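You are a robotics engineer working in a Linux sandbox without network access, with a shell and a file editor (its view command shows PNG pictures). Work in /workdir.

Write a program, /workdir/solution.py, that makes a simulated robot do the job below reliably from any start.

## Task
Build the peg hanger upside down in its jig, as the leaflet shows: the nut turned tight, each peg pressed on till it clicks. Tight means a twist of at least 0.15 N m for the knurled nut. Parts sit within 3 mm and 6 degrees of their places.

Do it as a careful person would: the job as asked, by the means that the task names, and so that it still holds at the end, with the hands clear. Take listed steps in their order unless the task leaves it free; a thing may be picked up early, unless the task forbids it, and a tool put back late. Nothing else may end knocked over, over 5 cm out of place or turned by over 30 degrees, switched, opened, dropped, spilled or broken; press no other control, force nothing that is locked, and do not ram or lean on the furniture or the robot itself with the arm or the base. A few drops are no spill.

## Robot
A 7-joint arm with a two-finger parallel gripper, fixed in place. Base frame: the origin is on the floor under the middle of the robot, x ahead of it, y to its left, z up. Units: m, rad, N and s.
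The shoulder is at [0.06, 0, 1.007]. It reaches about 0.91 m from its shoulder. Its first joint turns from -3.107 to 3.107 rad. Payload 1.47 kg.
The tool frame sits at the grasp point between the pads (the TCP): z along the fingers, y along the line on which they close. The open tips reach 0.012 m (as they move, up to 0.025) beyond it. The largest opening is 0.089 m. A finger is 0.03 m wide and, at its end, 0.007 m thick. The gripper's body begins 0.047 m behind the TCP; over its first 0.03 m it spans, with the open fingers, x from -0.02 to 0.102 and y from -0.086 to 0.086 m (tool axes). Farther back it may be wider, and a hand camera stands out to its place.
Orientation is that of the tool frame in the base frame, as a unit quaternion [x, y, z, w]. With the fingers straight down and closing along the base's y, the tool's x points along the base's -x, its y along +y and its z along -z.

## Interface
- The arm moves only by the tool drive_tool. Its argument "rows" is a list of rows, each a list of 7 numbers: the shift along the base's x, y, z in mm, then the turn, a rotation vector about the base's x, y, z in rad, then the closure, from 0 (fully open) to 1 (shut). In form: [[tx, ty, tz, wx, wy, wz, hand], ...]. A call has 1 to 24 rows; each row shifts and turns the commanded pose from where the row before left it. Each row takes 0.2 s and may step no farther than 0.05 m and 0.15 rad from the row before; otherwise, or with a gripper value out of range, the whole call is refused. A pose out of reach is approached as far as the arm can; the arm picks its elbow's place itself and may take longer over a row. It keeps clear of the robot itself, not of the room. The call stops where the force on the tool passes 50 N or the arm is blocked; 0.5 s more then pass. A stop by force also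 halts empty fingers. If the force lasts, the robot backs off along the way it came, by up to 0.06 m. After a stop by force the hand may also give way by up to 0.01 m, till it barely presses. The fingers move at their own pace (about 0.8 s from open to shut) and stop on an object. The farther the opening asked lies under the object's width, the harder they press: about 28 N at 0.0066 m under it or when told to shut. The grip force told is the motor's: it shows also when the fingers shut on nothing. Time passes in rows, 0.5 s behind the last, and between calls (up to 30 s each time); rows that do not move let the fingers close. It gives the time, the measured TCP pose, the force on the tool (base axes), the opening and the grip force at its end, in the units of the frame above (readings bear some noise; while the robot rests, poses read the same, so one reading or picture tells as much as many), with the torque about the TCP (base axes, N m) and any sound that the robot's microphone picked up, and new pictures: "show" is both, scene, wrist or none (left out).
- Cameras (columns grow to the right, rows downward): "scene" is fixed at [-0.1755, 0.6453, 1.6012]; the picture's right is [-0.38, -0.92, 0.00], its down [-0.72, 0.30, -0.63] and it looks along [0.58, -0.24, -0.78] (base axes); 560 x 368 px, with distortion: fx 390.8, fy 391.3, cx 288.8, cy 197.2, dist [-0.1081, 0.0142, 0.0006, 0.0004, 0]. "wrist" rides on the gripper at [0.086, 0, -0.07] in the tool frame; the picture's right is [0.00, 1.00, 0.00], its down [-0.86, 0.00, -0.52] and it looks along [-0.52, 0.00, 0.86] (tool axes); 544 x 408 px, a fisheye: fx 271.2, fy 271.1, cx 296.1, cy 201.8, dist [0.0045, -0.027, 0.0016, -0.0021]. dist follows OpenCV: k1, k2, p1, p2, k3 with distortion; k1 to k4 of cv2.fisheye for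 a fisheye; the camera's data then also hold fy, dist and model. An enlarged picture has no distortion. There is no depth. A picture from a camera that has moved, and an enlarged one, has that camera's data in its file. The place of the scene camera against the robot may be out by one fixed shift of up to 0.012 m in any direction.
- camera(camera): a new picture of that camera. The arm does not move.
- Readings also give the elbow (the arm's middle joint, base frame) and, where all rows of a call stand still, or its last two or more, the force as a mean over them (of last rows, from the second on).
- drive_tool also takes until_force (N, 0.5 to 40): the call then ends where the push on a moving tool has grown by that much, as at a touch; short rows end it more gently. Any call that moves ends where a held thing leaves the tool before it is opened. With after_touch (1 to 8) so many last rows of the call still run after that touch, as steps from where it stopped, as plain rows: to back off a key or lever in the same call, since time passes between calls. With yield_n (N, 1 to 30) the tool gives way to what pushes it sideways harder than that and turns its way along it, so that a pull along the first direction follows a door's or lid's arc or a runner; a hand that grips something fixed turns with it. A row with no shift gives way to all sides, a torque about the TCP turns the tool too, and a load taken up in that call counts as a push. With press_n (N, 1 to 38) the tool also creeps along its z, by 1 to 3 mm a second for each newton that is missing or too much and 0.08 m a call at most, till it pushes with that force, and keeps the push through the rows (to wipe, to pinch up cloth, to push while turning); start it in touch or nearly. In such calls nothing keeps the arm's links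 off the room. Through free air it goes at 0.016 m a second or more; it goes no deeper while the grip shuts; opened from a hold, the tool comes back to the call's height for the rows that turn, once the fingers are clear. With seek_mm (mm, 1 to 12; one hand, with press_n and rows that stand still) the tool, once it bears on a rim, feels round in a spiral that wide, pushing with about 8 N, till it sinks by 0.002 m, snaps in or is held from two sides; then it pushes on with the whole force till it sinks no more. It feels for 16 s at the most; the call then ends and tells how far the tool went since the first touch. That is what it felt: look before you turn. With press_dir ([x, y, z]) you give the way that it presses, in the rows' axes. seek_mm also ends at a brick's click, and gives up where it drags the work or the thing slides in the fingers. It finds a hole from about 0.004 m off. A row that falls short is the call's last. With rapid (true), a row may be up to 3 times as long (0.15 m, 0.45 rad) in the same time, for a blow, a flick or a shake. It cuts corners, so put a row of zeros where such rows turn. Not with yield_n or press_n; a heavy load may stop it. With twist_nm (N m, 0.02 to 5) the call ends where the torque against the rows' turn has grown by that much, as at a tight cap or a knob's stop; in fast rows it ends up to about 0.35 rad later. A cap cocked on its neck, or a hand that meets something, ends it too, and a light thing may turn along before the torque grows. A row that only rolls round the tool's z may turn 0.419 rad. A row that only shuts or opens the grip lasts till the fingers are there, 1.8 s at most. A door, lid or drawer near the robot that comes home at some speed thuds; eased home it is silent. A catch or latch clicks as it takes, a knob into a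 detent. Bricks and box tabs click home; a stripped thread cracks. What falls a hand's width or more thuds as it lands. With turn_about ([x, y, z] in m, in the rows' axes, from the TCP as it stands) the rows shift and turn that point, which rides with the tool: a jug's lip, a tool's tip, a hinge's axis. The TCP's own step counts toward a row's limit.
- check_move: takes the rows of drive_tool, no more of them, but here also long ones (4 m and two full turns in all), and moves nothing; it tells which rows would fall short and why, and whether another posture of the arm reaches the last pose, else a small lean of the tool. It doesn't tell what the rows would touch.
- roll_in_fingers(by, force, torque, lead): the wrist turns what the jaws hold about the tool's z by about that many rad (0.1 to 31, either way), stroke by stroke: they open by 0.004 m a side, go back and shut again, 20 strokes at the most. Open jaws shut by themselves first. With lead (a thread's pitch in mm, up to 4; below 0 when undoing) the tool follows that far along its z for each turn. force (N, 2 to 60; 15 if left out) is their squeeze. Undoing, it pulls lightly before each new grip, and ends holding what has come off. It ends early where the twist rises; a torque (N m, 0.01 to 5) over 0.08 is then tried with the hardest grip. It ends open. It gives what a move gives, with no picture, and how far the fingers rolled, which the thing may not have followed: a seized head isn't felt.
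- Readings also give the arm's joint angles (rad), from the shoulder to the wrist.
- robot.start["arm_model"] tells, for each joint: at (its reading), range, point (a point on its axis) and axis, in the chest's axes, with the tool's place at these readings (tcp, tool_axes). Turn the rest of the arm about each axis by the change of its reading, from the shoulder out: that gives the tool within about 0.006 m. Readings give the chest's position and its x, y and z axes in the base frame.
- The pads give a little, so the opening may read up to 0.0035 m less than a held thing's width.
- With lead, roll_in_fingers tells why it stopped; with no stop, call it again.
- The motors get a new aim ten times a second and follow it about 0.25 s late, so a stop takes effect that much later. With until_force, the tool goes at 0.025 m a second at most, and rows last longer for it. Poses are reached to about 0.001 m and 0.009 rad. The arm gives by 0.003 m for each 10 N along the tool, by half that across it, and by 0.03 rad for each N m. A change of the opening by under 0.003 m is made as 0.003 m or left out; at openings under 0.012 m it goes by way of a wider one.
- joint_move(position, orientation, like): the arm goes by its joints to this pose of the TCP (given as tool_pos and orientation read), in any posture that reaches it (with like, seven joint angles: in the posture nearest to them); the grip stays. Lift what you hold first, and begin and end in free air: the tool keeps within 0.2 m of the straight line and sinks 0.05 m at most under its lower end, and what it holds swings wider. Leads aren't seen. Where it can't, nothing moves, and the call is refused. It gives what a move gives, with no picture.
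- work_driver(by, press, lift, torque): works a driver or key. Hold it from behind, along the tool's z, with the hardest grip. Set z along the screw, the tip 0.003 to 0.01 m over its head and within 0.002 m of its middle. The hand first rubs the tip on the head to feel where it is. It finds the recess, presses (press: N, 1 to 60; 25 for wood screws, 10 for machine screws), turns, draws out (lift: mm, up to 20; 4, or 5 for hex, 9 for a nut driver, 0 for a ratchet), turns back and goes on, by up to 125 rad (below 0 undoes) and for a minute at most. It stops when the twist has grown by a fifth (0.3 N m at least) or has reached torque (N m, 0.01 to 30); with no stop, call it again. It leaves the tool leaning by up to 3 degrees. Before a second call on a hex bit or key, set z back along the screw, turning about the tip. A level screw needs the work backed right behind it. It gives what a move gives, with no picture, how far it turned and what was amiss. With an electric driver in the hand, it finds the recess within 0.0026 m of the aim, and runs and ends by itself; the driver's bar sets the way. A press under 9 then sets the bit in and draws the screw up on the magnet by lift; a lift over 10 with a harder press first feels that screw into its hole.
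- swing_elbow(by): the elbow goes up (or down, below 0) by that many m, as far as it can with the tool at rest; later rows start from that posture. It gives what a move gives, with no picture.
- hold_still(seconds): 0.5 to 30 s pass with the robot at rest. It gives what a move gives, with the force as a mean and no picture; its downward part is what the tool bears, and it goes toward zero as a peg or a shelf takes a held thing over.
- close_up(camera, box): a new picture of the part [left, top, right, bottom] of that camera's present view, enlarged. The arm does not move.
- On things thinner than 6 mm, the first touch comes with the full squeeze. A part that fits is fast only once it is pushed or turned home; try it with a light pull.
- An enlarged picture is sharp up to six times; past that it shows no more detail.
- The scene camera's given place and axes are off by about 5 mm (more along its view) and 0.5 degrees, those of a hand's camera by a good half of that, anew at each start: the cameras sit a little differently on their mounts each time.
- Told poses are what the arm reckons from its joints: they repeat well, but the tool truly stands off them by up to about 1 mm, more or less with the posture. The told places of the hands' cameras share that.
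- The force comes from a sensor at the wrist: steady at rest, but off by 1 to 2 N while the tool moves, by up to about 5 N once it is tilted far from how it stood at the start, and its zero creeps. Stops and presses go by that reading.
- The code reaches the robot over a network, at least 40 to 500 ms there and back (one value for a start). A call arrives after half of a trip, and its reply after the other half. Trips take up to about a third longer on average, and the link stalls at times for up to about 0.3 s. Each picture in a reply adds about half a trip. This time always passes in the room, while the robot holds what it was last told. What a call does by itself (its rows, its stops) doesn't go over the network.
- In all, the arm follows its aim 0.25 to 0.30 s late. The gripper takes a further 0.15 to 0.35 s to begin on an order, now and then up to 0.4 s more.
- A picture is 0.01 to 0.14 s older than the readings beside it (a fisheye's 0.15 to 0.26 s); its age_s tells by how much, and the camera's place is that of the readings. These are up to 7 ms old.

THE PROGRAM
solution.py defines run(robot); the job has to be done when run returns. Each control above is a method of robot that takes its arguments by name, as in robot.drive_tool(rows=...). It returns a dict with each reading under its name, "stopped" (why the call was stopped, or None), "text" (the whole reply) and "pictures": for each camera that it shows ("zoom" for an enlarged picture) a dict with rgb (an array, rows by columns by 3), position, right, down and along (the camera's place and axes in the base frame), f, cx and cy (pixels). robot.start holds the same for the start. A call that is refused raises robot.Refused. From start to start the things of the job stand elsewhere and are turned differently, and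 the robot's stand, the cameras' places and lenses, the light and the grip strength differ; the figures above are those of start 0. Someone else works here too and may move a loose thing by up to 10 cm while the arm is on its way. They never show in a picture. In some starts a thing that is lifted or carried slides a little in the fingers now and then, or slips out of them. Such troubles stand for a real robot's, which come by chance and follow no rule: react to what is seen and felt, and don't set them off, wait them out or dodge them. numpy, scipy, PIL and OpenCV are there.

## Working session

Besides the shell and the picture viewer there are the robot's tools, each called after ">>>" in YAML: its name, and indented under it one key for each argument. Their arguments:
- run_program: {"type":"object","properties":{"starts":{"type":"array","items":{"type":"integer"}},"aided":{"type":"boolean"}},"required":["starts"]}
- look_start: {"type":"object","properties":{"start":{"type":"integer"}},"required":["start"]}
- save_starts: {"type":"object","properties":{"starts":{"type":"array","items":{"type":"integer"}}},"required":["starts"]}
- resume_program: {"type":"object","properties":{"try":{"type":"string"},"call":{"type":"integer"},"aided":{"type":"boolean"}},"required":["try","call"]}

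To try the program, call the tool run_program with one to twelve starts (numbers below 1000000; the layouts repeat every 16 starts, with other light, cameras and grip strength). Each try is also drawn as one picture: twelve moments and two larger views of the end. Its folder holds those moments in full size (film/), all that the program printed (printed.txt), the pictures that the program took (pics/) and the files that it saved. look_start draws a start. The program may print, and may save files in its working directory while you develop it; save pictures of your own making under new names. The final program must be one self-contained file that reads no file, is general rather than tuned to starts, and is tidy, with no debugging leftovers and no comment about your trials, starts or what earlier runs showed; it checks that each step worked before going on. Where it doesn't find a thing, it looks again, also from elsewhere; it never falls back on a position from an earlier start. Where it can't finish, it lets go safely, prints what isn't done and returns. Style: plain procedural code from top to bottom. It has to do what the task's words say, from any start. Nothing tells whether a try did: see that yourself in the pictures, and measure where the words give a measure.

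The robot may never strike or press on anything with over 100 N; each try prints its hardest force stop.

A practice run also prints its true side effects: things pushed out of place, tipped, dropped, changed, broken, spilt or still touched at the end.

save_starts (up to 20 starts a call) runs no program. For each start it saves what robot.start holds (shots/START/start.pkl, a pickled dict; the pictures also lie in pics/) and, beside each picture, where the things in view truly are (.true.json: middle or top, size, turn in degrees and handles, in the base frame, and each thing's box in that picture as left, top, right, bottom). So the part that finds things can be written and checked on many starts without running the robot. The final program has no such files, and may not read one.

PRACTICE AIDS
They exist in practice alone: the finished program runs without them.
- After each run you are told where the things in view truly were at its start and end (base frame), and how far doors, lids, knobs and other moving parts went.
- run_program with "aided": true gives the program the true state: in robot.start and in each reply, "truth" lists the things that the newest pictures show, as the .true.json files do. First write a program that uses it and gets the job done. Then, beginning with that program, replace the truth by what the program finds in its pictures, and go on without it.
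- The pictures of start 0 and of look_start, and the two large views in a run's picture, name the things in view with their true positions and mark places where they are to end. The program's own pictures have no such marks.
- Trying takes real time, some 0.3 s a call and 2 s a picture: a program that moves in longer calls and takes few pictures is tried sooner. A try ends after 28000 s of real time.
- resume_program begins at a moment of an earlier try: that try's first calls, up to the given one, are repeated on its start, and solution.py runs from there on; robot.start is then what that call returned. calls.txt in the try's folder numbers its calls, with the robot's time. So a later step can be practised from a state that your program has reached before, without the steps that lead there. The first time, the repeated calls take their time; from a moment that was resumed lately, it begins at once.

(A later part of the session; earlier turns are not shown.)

```bash
cd /workdir && ls -la . dev runs && cat dev/build.sh && cat dev/p1_geom.py dev/p0_dbg.py
```

```text
.:
total 80
drwxr-xr-x  8 agent agent  4096 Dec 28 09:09 .
drwxr-xr-x 22 root  root   4096 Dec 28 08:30 ..
drwxr-xr-x  2 agent agent  4096 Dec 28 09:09 __pycache__
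drwxr-xr-x  2 agent agent  4096 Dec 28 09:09 dev
drwxr-xr-x  2 agent agent  4096 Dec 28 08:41 pics
drwxr-xr-x  9 agent agent  4096 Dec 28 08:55 runs
drwxr-xr-x 18 agent agent  4096 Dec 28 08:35 shots
-rw-r--r--  1 agent agent 46344 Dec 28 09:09 solution.py
drwxr-xr-x  3 agent agent  4096 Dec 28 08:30 start0

dev:
total 108
drwxr-xr-x 2 agent agent  4096 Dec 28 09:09 .
drwxr-xr-x 8 agent agent  4096 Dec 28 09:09 ..
-rwxr-xr-x 1 agent agent   316 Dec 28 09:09 build.sh
-rw-r--r-- 1 agent agent  2061 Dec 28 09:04 col.py
-rw-r--r-- 1 agent agent  3907 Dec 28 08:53 fw.py
-rw-r--r-- 1 agent agent  2019 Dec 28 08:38 lib0.py
-rw-r--r-- 1 agent agent  6645 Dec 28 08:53 measure.py
-rw-r--r-- 1 agent agent   522 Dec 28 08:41 mont.py
-rw-r--r-- 1 agent agent  1418 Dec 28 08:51 ortho.py
-rw-r--r-- 1 agent agent  1630 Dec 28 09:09 p0_dbg.py
-rw-r--r-- 1 agent agent  9790 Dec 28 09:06 p1_geom.py
-rw-r--r-- 1 agent agent 12962 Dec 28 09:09 p2_see.py
-rw-r--r-- 1 agent agent  3828 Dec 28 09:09 p3_move.py
-rw-r--r-- 1 agent agent 18134 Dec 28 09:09 p4_job.py
-rw-r--r-- 1 agent agent  2475 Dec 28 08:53 state.json
-rw-r--r-- 1 agent agent   531 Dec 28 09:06 t_board.py
-rw-r--r-- 1 agent agent  1146 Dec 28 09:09 t_det.py

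runs:
total 36
drwxr-xr-x 9 agent agent 4096 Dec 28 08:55 .
drwxr-xr-x 8 agent agent 4096 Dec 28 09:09 ..
drwxr-xr-x 3 agent agent 4096 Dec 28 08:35 002_start1
drwxr-xr-x 4 agent agent 4096 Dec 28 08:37 003_start5
drwxr-xr-x 4 agent agent 4096 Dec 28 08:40 004_start5
drwxr-xr-x 4 agent agent 4096 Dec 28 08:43 005_start5
drwxr-xr-x 4 agent agent 4096 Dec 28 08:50 006_start5
drwxr-xr-x 4 agent agent 4096 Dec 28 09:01 007_start5
drwxr-xr-x 4 agent agent 4096 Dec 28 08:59 007_start6
#!/bin/bash
# build.sh [final]
cd /workdir
if [ "$1" = final ]; then cat dev/p1_geom.py dev/p2_see.py dev/p3_move.py dev/p4_job.py | grep -v '#DBG' > solution.py
else cat dev/p1_geom.py dev/p0_dbg.py dev/p2_see.py dev/p3_move.py dev/p4_job.py > solution.py; fi
python3 -m py_compile solution.py && wc -l solution.py
"""Build the peg hanger upside down in its jig: hub, eight arms, clamp disc, nut, eight pegs.

Parts are found by colour and then measured by fitting their edges to enlarged wrist pictures.
Lengths are in mm, angles in rad, and a pose is a 4 x 4 matrix.
"""
from types import SimpleNamespace

import cv2
import numpy as np
from numpy.linalg import inv, norm
from scipy.optimize import least_squares
from scipy.spatial.transform import Rotation

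# The robot.
SHOULDER = np.array([60.0, 0.0, 1007.0])
FULL_OPENING = 89.0
TIP = 25.0                      # nearly shut fingers end this far beyond the TCP
LENS = np.array([86.0, 0.0, -70.0])

# The kit. A part's origin lies under it; the hook's is on its flange and an arm's under its eye.
BOARD_SIZE = (730.0, 300.0)
FLANGE_HEIGHT = 58.0            # over the board
STEM_TOP = 45.0                 # over the flange
RING_RADII = (109.0, 138.0)
PIN_RADIUS = 26.0
HUB_FLOOR = 3.0
ARM_LENGTH = 99.2
ARM_HEIGHT = 13.0
ARM_SWEEP = np.radians(15.0)    # from a slot's direction to the line from eye to stud
THREAD_PITCH = 1.25
NUT_TORQUE = 0.22

S = SimpleNamespace()           # what is known of the robot and the work


class Setback(Exception):
    """A step went wrong and may be tried again."""


class GiveUp(Exception):
    """The job cannot be finished."""


# ---------------------------------------------------------------- poses

def pose(place=(0, 0, 0), turn=(0, 0, 0)):
    T = np.eye(4)
    T[:3, :3] = Rotation.from_rotvec(turn).as_matrix()
    T[:3, 3] = place
    return T


def level(place, yaw=0.0):
    return pose(place, (0, 0, yaw))


def apply(T, points):
    return np.asarray(points, float) @ T[:3, :3].T + T[:3, 3]


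def raised(T, by):
    return pose((0, 0, by)) @ T


def wrap(angle, period=2 * np.pi):
    return (angle + period / 2) % period - period / 2


def yaw_of(T):
    return np.arctan2(T[1, 0], T[0, 0])


def tilt_of(T):
    return np.arccos(np.clip(T[2, 2], -1, 1))


def along(angle):
    return np.array([np.cos(angle), np.sin(angle), 0.0])


def hand_pose(place, heading, lean=(0, 0, 0)):
    """The fingers point down and the camera's side faces `heading`; then the hand leans."""
    return pose(place, lean) @ level((0, 0, 0), heading) @ np.diag([1.0, -1, -1, 1])


def hand_angles(T):
    """The heading and the lean of a hand pose."""
    axis = np.cross((0, 0, -1), T[:3, 2])
    lean = axis / (norm(axis) + 1e-12) * np.arccos(np.clip(-T[2, 2], -1, 1))
    return yaw_of(pose(turn=-lean) @ T), lean


def bearing(place):
    return np.arctan2(place[1] - SHOULDER[1], place[0] - SHOULDER[0])


def within_reach(T):
    """Whether the wrist of a hand at T leaves the elbow a little bent."""
    to_wrist = apply(T, (0, 0, -247)) - SHOULDER
    axial = to_wrist @ T[:3, 2]
    return np.hypot(axial, norm(to_wrist - axial * T[:3, 2]) - 76) < 632


# ---------------------------------------------------------------- shapes

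def lathe(profile, at=(0, 0), sides=24):
    """Rings of a turned solid from its (radius, height) profile."""
    a = np.arange(sides) * 2 * np.pi / sides
    return np.array([np.c_[at[0] + r * np.cos(a), at[1] + r * np.sin(a), np.full(sides, z)]
                     for r, z in profile])


def stack(levels):
    """Rings of a solid with rectangular sections (x from, x to, y from, y to, z), lowest first."""
    return np.array([[(x1, y0, z), (x1, y1, z), (x0, y1, z), (x0, y0, z)]
                     for x0, x1, y0, y1, z in levels], float)


def inside(quads, normals, points):
    ray = np.array([0.137, 0.291, 0.947])
    slope = normals @ ray
    quads, normals, slope = (x[np.abs(slope) > 1e-6] for x in (quads, normals, slope))
    hit = ((normals * quads[:, 0]).sum(1) - points @ normals.T) / slope > 0
    for k in range(4):
        side = np.cross(quads[:, (k + 1) % 4] - quads[:, k], ray) * np.sign(slope)[:, None]
        hit &= points @ side.T - (side * quads[:, k]).sum(1) <= 1e-9
    return hit @ np.sign(slope) > 0.5


def shape(solids, spacing=1.0):
    """The faces of some solids, and points along the edges that lie on their outside."""
    faces, edges = [], []
    for V in solids:
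        hollow = np.allclose(V[0], V[-1])
        if hollow:
            V = np.concatenate([V, V[1:2]])
        else:
            V = np.concatenate([[V[0] * 0 + V[0].mean(0)], V, [V[-1] * 0 + V[-1].mean(0)]])
        W = np.roll(V, -1, 1)
        q = np.stack([V[:-1], W[:-1], W[1:], V[1:]], 2)
        n = np.cross(q[:, :, 2] - q[:, :, 0], q[:, :, 3] - q[:, :, 1])
        n /= norm(n, axis=2, keepdims=True) + 1e-12
        faces.append((q[int(hollow):].reshape(-1, 4, 3), n[int(hollow):].reshape(-1, 3)))
        for edge in ((V[1:-1], W[1:-1], n[:-1], n[1:]), (V[:-1], V[1:], np.roll(n, 1, 1), n)):
            edges.append([x.reshape(-1, 3) for x in edge])
    quads, normals = map(np.concatenate, zip(*faces))
    a, b, n1, n2 = map(np.concatenate, zip(*edges))
    length = norm(b - a, axis=1)
    count = np.maximum(1, np.round(length / spacing)).astype(int)
    count *= (length > 0.2) & ((n1 * n2).sum(1) < 0.9999)
    e = np.repeat(np.arange(len(a)), count)
    share = np.concatenate([(np.arange(c) + 0.5) / c for c in count if c])
    points = a[e] + share[:, None] * (b - a)[e]
    outer = ~(inside(quads, normals, points + 0.3 * n1[e] - 0.05 * n2[e])
              | inside(quads, normals, points + 0.3 * n2[e] - 0.05 * n1[e]))
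    e = e[outer]
    return SimpleNamespace(quads=quads, normals=normals, points=points[outer], n1=n1[e], n2=n2[e],
                           tangents=(b - a)[e] / length[e, None])


def arm_line(x):
    """The middle of an arm's top at these distances along the line from eye to stud."""
    s = np.asarray(x, float) / ARM_LENGTH
    bow = s * (1 - s) * np.polyval([5.3, -4.7, 4.0, 38.7], 2 * s - 1)
    return np.stack([s * ARM_LENGTH, -bow, 0 * s + ARM_HEIGHT], -1)


def hook_solids():
    return [lathe([(20.1, -0.5), (20.1, 0)], sides=48),
            stack([(-5, 5, -5, 5, -0.2), (-5, 5, -5, 5, 20.1), (-3.5, 3.5, -3.5, 3.5, 21.6)]),
            lathe([(4, 20), (4, 42.4), (3, 44.8)])]


def hub_solids():
    boss = lathe([(1, 0.1), (13.05, 0.1), (13.05, 32.5), (1, 32.5), (1, 0.1)], sides=32)
    bore = boss[[0, 3, 4], :, :2]
    boss[[0, 3, 4], :, :2] = bore * 5.3 / np.abs(bore).max(2, keepdims=True)
    wall = []
    for z, gap, inner in ((1, 4.25, 34.4), (11.2, 4.25, 34.4), (12.9, 5.5, 34.9)):
        end = np.pi / 8 - np.arcsin(gap / 42.1)
        y = (inner * np.sin(np.pi / 8) - gap) / np.cos(np.pi / 8)
        wall.append([42.1 * along(a) + (0, 0, z) for a in np.linspace(-end, end, 7)]
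                    + [(inner, y, z), (inner, -y, z)])
    solids = [lathe([(12, 0), (42.1, 0), (42.1, 3.1), (12, 3.1), (12, 0)], sides=64), boss]
    for a in np.arange(8) * np.pi / 4:
        solids.append(lathe([(2.75, 1), (2.75, 13.9), (1.9, 15.1)], PIN_RADIUS * along(a), 16))
        solids.append(apply(level((0, 0, 0), a + np.pi / 8), wall))
    return solids


def arm_solids():
    x = np.linspace(4, ARM_LENGTH - 4, 24)
    side = np.cross((0, 0, 1), arm_line(x + 0.1) - arm_line(x - 0.1))
    side *= 4.05 / norm(side, axis=1, keepdims=True)
    top, drop = arm_line(x), (0, 0, ARM_HEIGHT)
    return [np.stack([top - side - drop, top + side - drop, top + side, top - side], 1),
            lathe([(2.8, 0), (7.55, 0), (7.55, 13), (2.8, 13), (2.8, 0)]),
            lathe([(7.1, 0), (7.1, 13), (2.75, 13), (2.75, 20.6), (2, 21.7)], (ARM_LENGTH, 0))]


def disc_solids():
    return [lathe([(13.25, 1.7), (42, 1.7), (42, 2.4), (17.5, 2.4), (17.5, 16.9), (13.25, 16.9),
                   (13.25, 1.7)], sides=48)]


def nut_solids():
    knurl = lathe([(16.5, 0), (16.5, 12.6)], sides=32)
    knurl[:, 1::2, :2] *= 0.955
    return [knurl, lathe([(15.7, 1), (15.7, 13.2), (14.1, 15.6)], sides=32)]


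def peg_solids():
    jaw = stack([(x0, x1, -5.8, 5.8, z) for x0, x1, z in (
        (8.5, 11.4, 14.3), (4.1, 8.7, 35.7), (0.2, 8.7, 36.2), (0.2, 8.1, 52.4), (0.2, 6.2, 67.2),
        (3.25, 3.35, 70.2))])
    return [jaw, jaw * (-1, -1, 1), lathe([(6.8, 0), (6.8, 8.3), (1.75, 10.8), (1.75, 35.7)])]


def finger_solids(opening):
    """A hull round the fingers and their links, in the tool's frame."""
    y = opening / 2
    tip = TIP + 1 - 13 * (opening / FULL_OPENING) ** 3
    solids = [stack([(-x, x, y - 0.8, y + out, -70), (-x, x, y - 0.8, y + out, tip - back)])
              for x, out, back in ((16.5, 8.5, 0), (16.5, 15, 11), (21, 30, 34))]
    return solids + [s * (-1, -1, 1) for s in solids] + [stack([(-20, 45, -70, 70, -90), (-20, 45, -70, 70, -45)])]


def circle(radius, z, count=12):
    return lathe([(radius, z)], sides=count)[0]


def make_kit():
    """Each part's shape, its colour, and points that show that colour (on) or do not (off)."""
    x = np.linspace(0, ARM_LENGTH, 12)
    beside = [arm_line(x) + (0, y, -5) for y in (-13, 13)]
    ends = [(-16, 0, 8), (ARM_LENGTH + 16, 0, 8)] * 2
    table = {
        'hook': (hook_solids(), 'grey', circle(14, 0), circle(27, 0), np.pi / 2),
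        'hub': (hub_solids(), 'grey', np.vstack([circle(36, 8), circle(20, 8)]), circle(49, 6), np.pi / 2),
        'arm': (arm_solids(), 'grey', arm_line(x), np.vstack(beside + [ends]), 2 * np.pi),
        'disc': (disc_solids(), 'teal', circle(37, 2), circle(47, 2), 0),
        'nut': (nut_solids(), 'grey', circle(11, 12), circle(23, 8), np.pi / 8),
        'peg': (peg_solids(), 'pink', np.vstack([circle(4, z, 4) for z in (4, 45, 56, 66)]),
                np.array([(0, 0, -14), (0, 0, 88)], float), np.pi)}
    kit = {}
    for kind, (solids, colour, on, off, period) in table.items():
        kit[kind] = shape(solids)
        vars(kit[kind]).update(colour=colour, on=on, off=off, period=period,
                               middle=(on.min(0) + on.max(0)) / 2)
    return kit


# ---- development aids
import os, time, pickle
np.set_printoptions(precision=2, suppress=True, linewidth=200)
DBG = SimpleNamespace(n=0, k=0, t0=time.time(), views=[], calls=0, quiet=False)
def dbg(*a):
    print(f'[{S.reply["time_s"]:6.1f}|{time.time()-DBG.t0:5.0f}]' if hasattr(S, 'reply') else '', *[round(float(x), 2) if isinstance(x, float) else x for x in a], flush=True)
def dbg_reply(r):
    extra = r['text'].split('chest axes')[1].split('\n', 1)[1:]
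    if extra and 'as much as was asked' not in extra[0] or any(w in r['text'] for w in ('sound', 'click', 'thud', 'crack')):
        dbg('  REPLY', [l for l in r['text'].split('\n') if not l.startswith(('time_s', 'tool_pos', 'orientation', 'chest', 'joint', 'elbow'))])
    if r['elbow'][2] < 1.13: dbg('  LOW ELBOW', r['elbow'], r['joint angles'])
def dbg_view(view):
    DBG.n += 1; view.n = DBG.n
    os.makedirs('dbg', exist_ok=True)
    meta = {k: getattr(view, k) for k in ('f', 'centre', 'camera', 'dist', 'tool', 'told', 'n')}
    meta.update(opening=S.opening, time=S.reply['time_s'], state={k: v for k, v in vars(S).items() if k not in ('robot', 'kit', 'reply')})
    pickle.dump(meta, open(f'dbg/v{DBG.n:03d}.pkl', 'wb'))
def dbg_fit(view, kind, guess, T, share, points, clear, gaps, others):
    if DBG.quiet or not hasattr(view, 'n'): return
    with open('dbg/fits.pkl', 'ab') as f:
        pickle.dump(dict(n=view.n, kind=kind, guess=guess, T=T, share=share, uv=pixels(view, apply(T, points)).astype(np.float32), ok=(clear > .3) & (np.abs(gaps) < .35)), f)
def dbg_trouble():
    try: S.robot.camera(camera='wrist')
    except Exception as e: print(e)
```

```bash
cd /workdir && cat dev/p2_see.py dev/p3_move.py
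```

```text
# ---------------------------------------------------------------- pictures

def camera_pose(picture):
    T = np.eye(4)
    T[:3] = np.c_[picture['right'], picture['down'], picture['along'], 1000 * picture['position']]
    return T


def view_of(picture):
    """A picture as brightness, redness and pinkness, all logarithmic, with its camera."""
    r, g, b = np.log(cv2.GaussianBlur(picture['rgb'].astype(np.float32), (0, 0), 0.9) + 12).transpose(2, 0, 1)
    return SimpleNamespace(image=np.dstack([(r + g + b) / 3, r - b, r + b - 2 * g]), f=picture['f'],
                           centre=np.array([picture['cx'], picture['cy']]), camera=camera_pose(picture),
                           dist=picture.get('dist', (0, 0)), slopes=None)


def photograph(place, radius):
    """An enlarged wrist picture of all within `radius` of a place."""
    lens = S.robot.start['pictures']['wrist']
    x, y, z = apply(inv(S.tool @ S.mount @ S.lens), place)
    off = np.hypot(x, y) + 1e-9
    middle = np.array([x, y]) / off * np.arctan2(off, z) * lens['f'] + (lens['cx'], lens['cy'])
    half = max(lens['f'] * np.arctan(radius / np.hypot(off, z)), 40)
    size = np.array(lens['rgb'].shape[1::-1])
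    middle = np.clip(middle, 20, size - 20)
    box = np.r_[np.maximum(middle - half, 0), np.minimum(middle + half, size)]
    view = view_of(S.robot.close_up(camera='wrist', box=[int(v) for v in box])['pictures']['zoom'])
    view.tool, view.told = S.tool, inv(S.tool) @ view.camera
    view.camera = view.tool @ S.mount @ view.told
    view.fingers = (shape(finger_solids(S.opening), 50), view.tool)
    dbg_view(view)  #DBG
    return view


def pixels(view, points):
    C = apply(inv(view.camera), points)
    xy = C[..., :2] / np.maximum(C[..., 2:], 1)
    r2 = np.minimum((xy ** 2).sum(-1, keepdims=True), 4)
    return view.centre + view.f * xy * (1 + view.dist[0] * r2 + view.dist[1] * r2 ** 2)


def sample(image, uv, outside=0.0):
    flat = uv.reshape(-1, 2).astype(np.float32)
    rows = np.resize(flat, (len(flat) // 1000 + 1, 1000, 2))
    values = cv2.remap(image, rows, None, cv2.INTER_LINEAR, borderValue=outside)
    return values.reshape(-1, *image.shape[2:])[:len(flat)].reshape(uv.shape[:-1] + image.shape[2:])


def colour_mask(view, colour):
    """How much each pixel shows a colour, judged against the wood in the same picture."""
    bright, red, pink = cv2.GaussianBlur(view.image, (0, 0), 1).transpose(2, 0, 1)
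    wooden = (red > 0.22) & (red < 1.0) & (np.abs(pink + 0.15) < 0.2)
    wood = np.median(red[wooden]) if wooden.mean() > 0.03 else 0.55
    margin = {'wood': np.minimum(0.25 - np.abs(red - wood), 0.2 - np.abs(pink + 0.15)),
              'grey': np.minimum(np.minimum(wood - 0.3 - red, red + 0.6), 2 * (0.2 - np.abs(pink))),
              'teal': wood - 1.05 - red,
              'pink': pink - 0.3}[colour]
    return np.clip(0.5 + margin / 0.15, 0, 1).astype(np.float32)


# ---------------------------------------------------------------- fitting shapes to pictures

def hidden(model, T, eye, points):
    """Which points the model at T hides from the eye."""
    eye, points = apply(inv(T), eye), apply(inv(T), points)
    quads, rays = model.quads - eye, points - eye
    height = (model.normals * quads[:, 0]).sum(1)
    quads, normals, height = quads[height < 0], model.normals[height < 0], height[height < 0]
    hit = rays @ normals.T * (1 - 0.8 / norm(rays, axis=1))[:, None] < height
    for k in range(4):
        hit &= rays @ np.cross(quads[:, k], quads[:, (k + 1) % 4]).T <= 1e-9
    return hit.any(1)


def outline(view, model, T, others):
    """The model's edge points that the camera should see, and their directions in the picture."""
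    eye = view.camera[:3, 3]
    rays = model.points - apply(inv(T), eye)
    front1, front2 = (rays * model.n1).sum(1) < 0, (rays * model.n2).sum(1) < 0
    crease = (model.n1 * model.n2).sum(1) < 0.82
    uv = pixels(view, apply(T, model.points))
    framed = (uv > 4).all(1) & (uv < np.array(view.image.shape[1::-1]) - 5).all(1)
    k = np.flatnonzero(framed & ((front1 != front2) | (crease & front1)))
    for other, at in [view.fingers, (model, T), *others]:
        k = k[~hidden(other, at, eye, apply(T, model.points[k]))]
    way = pixels(view, apply(T, model.points[k] + 0.1 * model.tangents[k])) - uv[k]
    return model.points[k], way / (norm(way, axis=1, keepdims=True) + 1e-9)


def match_edges(view, T, points, way, reach):
    """Search `reach` mm across each edge. Gives the planes of sight through what was found
    (normals in the camera's frame), how far off that lay, and how clear it was."""
    world = apply(T, points)
    uv, across = pixels(view, world), way[:, ::-1] * (1, -1)
    scale = apply(inv(view.camera), world)[:, 2] / view.f
    span = max(3, round(reach / np.median(scale)))
    steps = np.arange(-span - 2, span + 2.1, 0.5)
    line = uv[:, None] + steps[:, None] * across[:, None]
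    line = np.clip(line, 2, np.array(view.image.shape[1::-1]) - 3)
    profile = sum(sample(view.image, line + t * way[:, None]) for t in (-2, 0, 2)) * (1 / 3, 0.5, 0.3)
    rise = norm(profile[:, 4:] - profile[:, :-4], axis=2)
    steps, mid = steps[3:-3], rise[:, 1:-1]
    merit = ((mid >= rise[:, :-2]) & (mid > rise[:, 2:])) * np.minimum(mid, 0.15) ** 0.7 \
        * (1 + 0.3 * np.minimum(mid, 1)) * np.exp(-0.5 * (steps / (0.6 * span)) ** 2)
    i, j = np.arange(len(uv)), merit.argmax(1)
    a, b, c = rise[i, j], rise[i, j + 1], rise[i, j + 2]
    shift = steps[j] + np.clip(0.25 * (a - c) / np.minimum(a - 2 * b + c, -1e-6), -0.5, 0.5)
    clear = np.clip((b - 0.02) / 0.08, 0, 1) * (merit.max(1) > 0)
    found = (uv + shift[:, None] * across - view.centre) / view.f
    return np.c_[across, -(across * found).sum(1)], shift * scale, clear


def snap(view, model, T, others, ranges, pivot):
    """The pose that lies best on the picture's edges, on a grid of shifts and turns about T."""
    if view.slopes is None:
        gx, gy = (cv2.Sobel(view.image, cv2.CV_32F, *d, scale=1 / 8) * np.float32((1, 1.5, 0.9))
                  for d in ((1, 0), (0, 1)))
        view.slopes = [np.minimum(norm(gy * np.float32(np.cos(a)) - gx * np.float32(np.sin(a)), axis=2), 0.05)
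                       for a in np.arange(8) * np.pi / 8]
    points, way = outline(view, model, T, others)
    if len(points) < 20:
        return T, -1.0
    points, way = points[::len(points) // 250 + 1], way[::len(points) // 250 + 1]
    pitch = max(0.7, max(ranges[:3]) / 7)
    lever = np.percentile(norm(points - pivot, axis=1), 80)
    counts = np.ceil(np.multiply(ranges, (1, 1, 1, lever, lever, lever)) / pitch).astype(int)
    axes = [np.linspace(-r, r, 2 * n + 1) for r, n in zip(ranges, counts)]
    grid = np.stack(np.meshgrid(*axes), -1).reshape(-1, 6)
    moved = (points - pivot) @ Rotation.from_rotvec(grid[:, 3:]).as_matrix().transpose(0, 2, 1)
    uv = pixels(view, apply(T, moved + pivot + grid[:, None, :3]))
    blur = 0.5 * pitch * view.f / norm(apply(T, pivot) - view.camera[:3, 3])
    bins = np.round(np.arctan2(way[:, 1], way[:, 0]) / (np.pi / 8)).astype(int) % 8
    score = 0
    for b in set(bins):
        contrast = view.slopes[b] - 0.7 * view.slopes[(b + 4) % 8]
        score = score + sample(cv2.GaussianBlur(contrast, (0, 0), max(blur, 0.5)), uv[:, bins == b]).sum(1)
    best = grid[score.argmax()]
    return T @ pose(pivot + best[:3], best[3:]) @ pose(-pivot), score.max() / len(points)


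def fit(view, kind, guess, give, others=(), search=None, pivot=None):
    """Fit a part to a picture. `give` says how far it may lie off the guess along and about its own
    axes. Gives the pose and the share of its visible edges that the picture bears out."""
    model = S.kit[kind]
    pivot = model.middle if pivot is None else np.asarray(pivot, float)
    T = guess if search is None else snap(view, model, guess, others, search, pivot)[0]
    stiffness = np.diag(1 / np.square(give))
    share = 0.0
    for step, reach in enumerate((1.6, 1.2, 1.0, 0.8, 0.6, 0.6, 0.6)):
        if step in (0, 3):
            points, way = outline(view, model, T, others)
        if len(points) < 20:
            return T, 0.0
        planes, gaps, clear = match_edges(view, T, points, way, reach)
        grain = max(0.25, norm(apply(T, pivot) - view.camera[:3, 3]) / view.f)
        weights = clear / (1 + (gaps / max(0.35 * reach, grain)) ** 2) * 4000 / len(points)
        normals = planes @ (inv(view.camera) @ T)[:3, :3]
        J = np.c_[normals, np.cross(points - pivot, normals)]
        off = pose(-pivot) @ inv(guess) @ T @ pose(pivot)
        off = np.r_[off[:3, 3], Rotation.from_matrix(off[:3, :3]).as_rotvec()]
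        d = np.linalg.solve(J.T * weights @ J + stiffness, J.T @ (weights * gaps) - stiffness @ off)
        T = T @ pose(pivot + d[:3], d[3:]) @ pose(-pivot)
        share = np.mean(np.minimum(2 * clear, 1) * (np.abs(gaps) < 1.2 * grain))
    dbg_fit(view, kind, guess, T, share, points, clear, gaps, others)  #DBG
    return T, share


def colour_score(view, mask, model, poses):
    """How well a colour mask agrees with a part at each of these poses, from -1 to 1."""
    on, off = (sample(mask, pixels(view, p @ poses[:, :3, :3].transpose(0, 2, 1) + poses[:, None, :3, 3]),
                      outside).mean(1) for p, outside in ((model.on, 0.0), (model.off, 0.5)))
    return on - (0.25 if model.colour == 'pink' else 1) * off


def candidates(view, kind, centre, radius, z):
    """Poses near `centre` at which the colours suggest a part that stands at height z."""
    model = S.kit[kind]
    mask = colour_mask(view, model.colour)
    axis = np.arange(-radius, radius + 1, max(2.0, radius / 90))
    places = np.stack(np.meshgrid(centre[0] + axis, centre[1] + axis, [z]), -1).reshape(-1, 3)
    yaws = np.arange(0, 2 * np.pi, 0.07) if kind == 'arm' else [0.0]
    poses = []
    for yaw in yaws:
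        T = level((0, 0, 0), yaw) @ pose(-model.middle * (1, 1, 0))
        keep = places
        for point in model.on[[0, -1, len(model.on) // 2]]:
            keep = keep[sample(mask, pixels(view, keep + apply(T, point))) > 0.3] if len(keep) else keep
        poses.append(np.tile(T, (len(keep), 1, 1)))
        poses[-1][:, :3, 3] += keep
    poses = np.concatenate(poses)
    if not len(poses):
        return []
    scores = np.concatenate([colour_score(view, mask, model, p) for p in np.array_split(poses, len(poses) // 20000 + 1)])
    middles = poses[:, :3, :3] @ model.middle + poses[:, :3, 3]
    found = []
    while scores.max() > 0.55 and len(found) < 16:
        found.append(poses[scores.argmax()])
        scores[norm(middles - middles[scores.argmax()], axis=1) < 16] = 0
    return found


def standing_fit(view, kind, guess, slack, others=(), any_yaw=False):
    """Fit a part that stands upright within `slack` mm of the guess."""
    model = S.kit[kind]
    turn = {'arm': slack / 45, 'peg': 0.15, 'disc': 0.0}.get(kind, 0.2)
    ranges = (slack, slack, 0, 0, 0, turn)
    yaws = np.arange(0, model.period, 2 * turn) if any_yaw and kind in ('hook', 'hub', 'peg') else [0.0]
    guess = max((snap(view, model, guess @ level((0, 0, 0), yaw), others, ranges, model.middle) for yaw in yaws),
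                key=lambda result: result[1])[0]
    return fit(view, kind, guess, (3, 3, 1, 0.002, 0.002, 0.1 if turn else 1e-3), others)


def detect(view, kind, centre, radius, z):
    """The parts of a kind that stand at height z within `radius` of a centre."""
    found = []
    for guess in candidates(view, kind, centre, radius, z):
        T, share = standing_fit(view, kind, guess, 5, any_yaw=True)
        if share > 0.45 and all(norm(middle_of(kind, T) - middle_of(kind, U)) > 10 for U in found):
            found.append(T)
    return found


def middle_of(kind, T):
    return apply(T, S.kit[kind].middle)


def board_in_scene(picture):
    """The level pose of the wooden board's middle, from the scene camera."""
    view = view_of(picture)
    wood = 2 * colour_mask(view, 'wood') - 1
    cell = 10
    axis = np.arange(-1200, 1201, cell)
    x, y = np.meshgrid(*[np.arange(-480, 481, cell)] * 2)
    ground = np.stack(np.meshgrid(axis, axis), -1)
    near = norm(ground - SHOULDER[:2], axis=2) < 850
    best = (-np.inf, None)
    for z in SHOULDER[2] - np.arange(150, 400, 25):
        chart = sample(wood, pixels(view, np.dstack([ground, np.full(near.shape, z)])))
        for yaw in np.arange(0, np.pi, 0.05):
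            out = np.maximum(np.abs(x * np.cos(yaw) + y * np.sin(yaw)) - BOARD_SIZE[0] / 2,
                             np.abs(y * np.cos(yaw) - x * np.sin(yaw)) - BOARD_SIZE[1] / 2)
            edge, beyond = (out < 0) & (out > -30), (out > 10) & (out < 50)
            kernel = edge / edge.sum() - beyond / beyond.sum()
            score = np.where(near, cv2.filter2D(chart, -1, kernel, borderType=cv2.BORDER_CONSTANT), -1)
            if score.max() > best[0]:
                best = (score.max(), level((*ground.reshape(-1, 2)[score.argmax()], z), yaw))
    return best[1]


# ---------------------------------------------------------------- moving

def note(reply):
    """Take in the readings of a reply."""
    S.tool = pose(1000 * np.array(reply['tool_pos']), Rotation.from_quat(reply['orientation']).as_rotvec())
    S.opening = 1000 * reply['grip_width']
    S.force = np.array(reply['ft_force'])
    S.roll = -reply['joint angles'][6]
    S.reply = reply
    dbg_reply(reply)  #DBG


def rows_between(start, goal, heading, step):
    """Rows from one hand pose to another, the way round that the last joint allows."""
    lean, (new_heading, new_lean) = hand_angles(start)[1], hand_angles(goal)
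    turn = wrap(new_heading - heading)
    twist = heading + turn - bearing(goal[:3, 3])
    if abs(twist) > np.pi + (0.3 if abs(turn) < 0.4 else 0):
        turn -= np.sign(twist) * 2 * np.pi
    shift = goal[:3, 3] - start[:3, 3]
    count = int(max(norm(shift) / step, np.hypot(turn, norm(new_lean - lean)) / 0.14)) + 1
    path = [hand_pose((0, 0, 0), heading + s * turn, lean + s * (new_lean - lean))[:3, :3]
            for s in np.linspace(0, 1, count + 1)]
    return [[*shift / count, *Rotation.from_matrix(b @ a.T).as_rotvec()] for a, b in zip(path, path[1:])], heading + turn


def drive(rows, **how):
    """Run rows with the present grip. Gives the reason if they were stopped."""
    for first in range(0, len(rows), 24):
        note(S.robot.drive_tool(rows=[[float(v) for v in (*row, S.closure)] for row in rows[first:first + 24]], **how))
        if S.reply['stopped']:
            break
    return S.reply['stopped']


def move(*goals, step=45.0, settle=False, **how):
    """Drive the hand through poses. With until_force, tells whether it touched something."""
    heading = bearing(S.aim[:3, 3]) + S.roll
    heading += wrap(hand_angles(S.aim)[0] - heading)
    rows = []
    for goal in goals:
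        more, heading = rows_between(S.aim, goal, heading, step)
        rows += more
        S.aim = goal
    stopped = drive(rows + [[0] * 6] * settle, **how)
    miss = norm(S.tool[:3, 3] - S.aim[:3, 3])
    if stopped or miss > 2:
        S.aim = S.tool
    elif not how:
        S.aim = pose(0.25 * (S.tool[:3, 3] - S.aim[:3, 3])) @ S.aim
    check_grip()
    if (stopped or miss > 8) and not how:
        raise Setback(f'the arm did not get there ({stopped})')
    return bool(stopped)


def check_grip():
    if S.held is not None and S.opening < 3:
        S.held = None
        raise Setback('a part slipped out of the fingers')


def set_opening(opening):
    S.closure = float(np.clip(1 - opening / FULL_OPENING, 0, 1))
    drive([[0] * 6])


def travel(goal, opening=None):
    """Go up over everything on the board, across, and down to the goal."""
    hang = TIP + 3
    if S.held is not None:
        hang = max(hang, apply(S.held, S.kit[S.kind].points)[:, 2].max())
    height = S.skyline + hang + 14
    if opening is not None:
        S.closure = float(1 - opening / FULL_OPENING)
    way = [raised(T, height - T[2, 3]) for T in (S.aim, goal) if T[2, 3] < height - 1]
    move(*way, goal, settle=True)


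def line_up(goal, point):
    """Go to a pose and trim it until a point fixed to the hand stands where it should."""
    trim = np.zeros(3)
    for _ in range(3):
        move(pose(trim) @ goal)
        miss = (apply(goal, point) - apply(S.tool, point)) * (1, 1, 0)
        dbg('   line_up miss', miss)  #DBG
        if norm(miss) < 0.45:
            break
        trim += 0.8 * miss


def lower(depth, force, step=1.5):
    """Go straight down until a touch. Gives whether there was one."""
    return move(raised(S.aim, -depth), step=step, until_force=force)


def let_go(rise=25.0):
    """Open a little and draw the fingers off what they held."""
    S.held = None
    set_opening(S.opening + 14)
    move(S.aim @ pose((0, 0, -rise)), step=15, settle=True)
```

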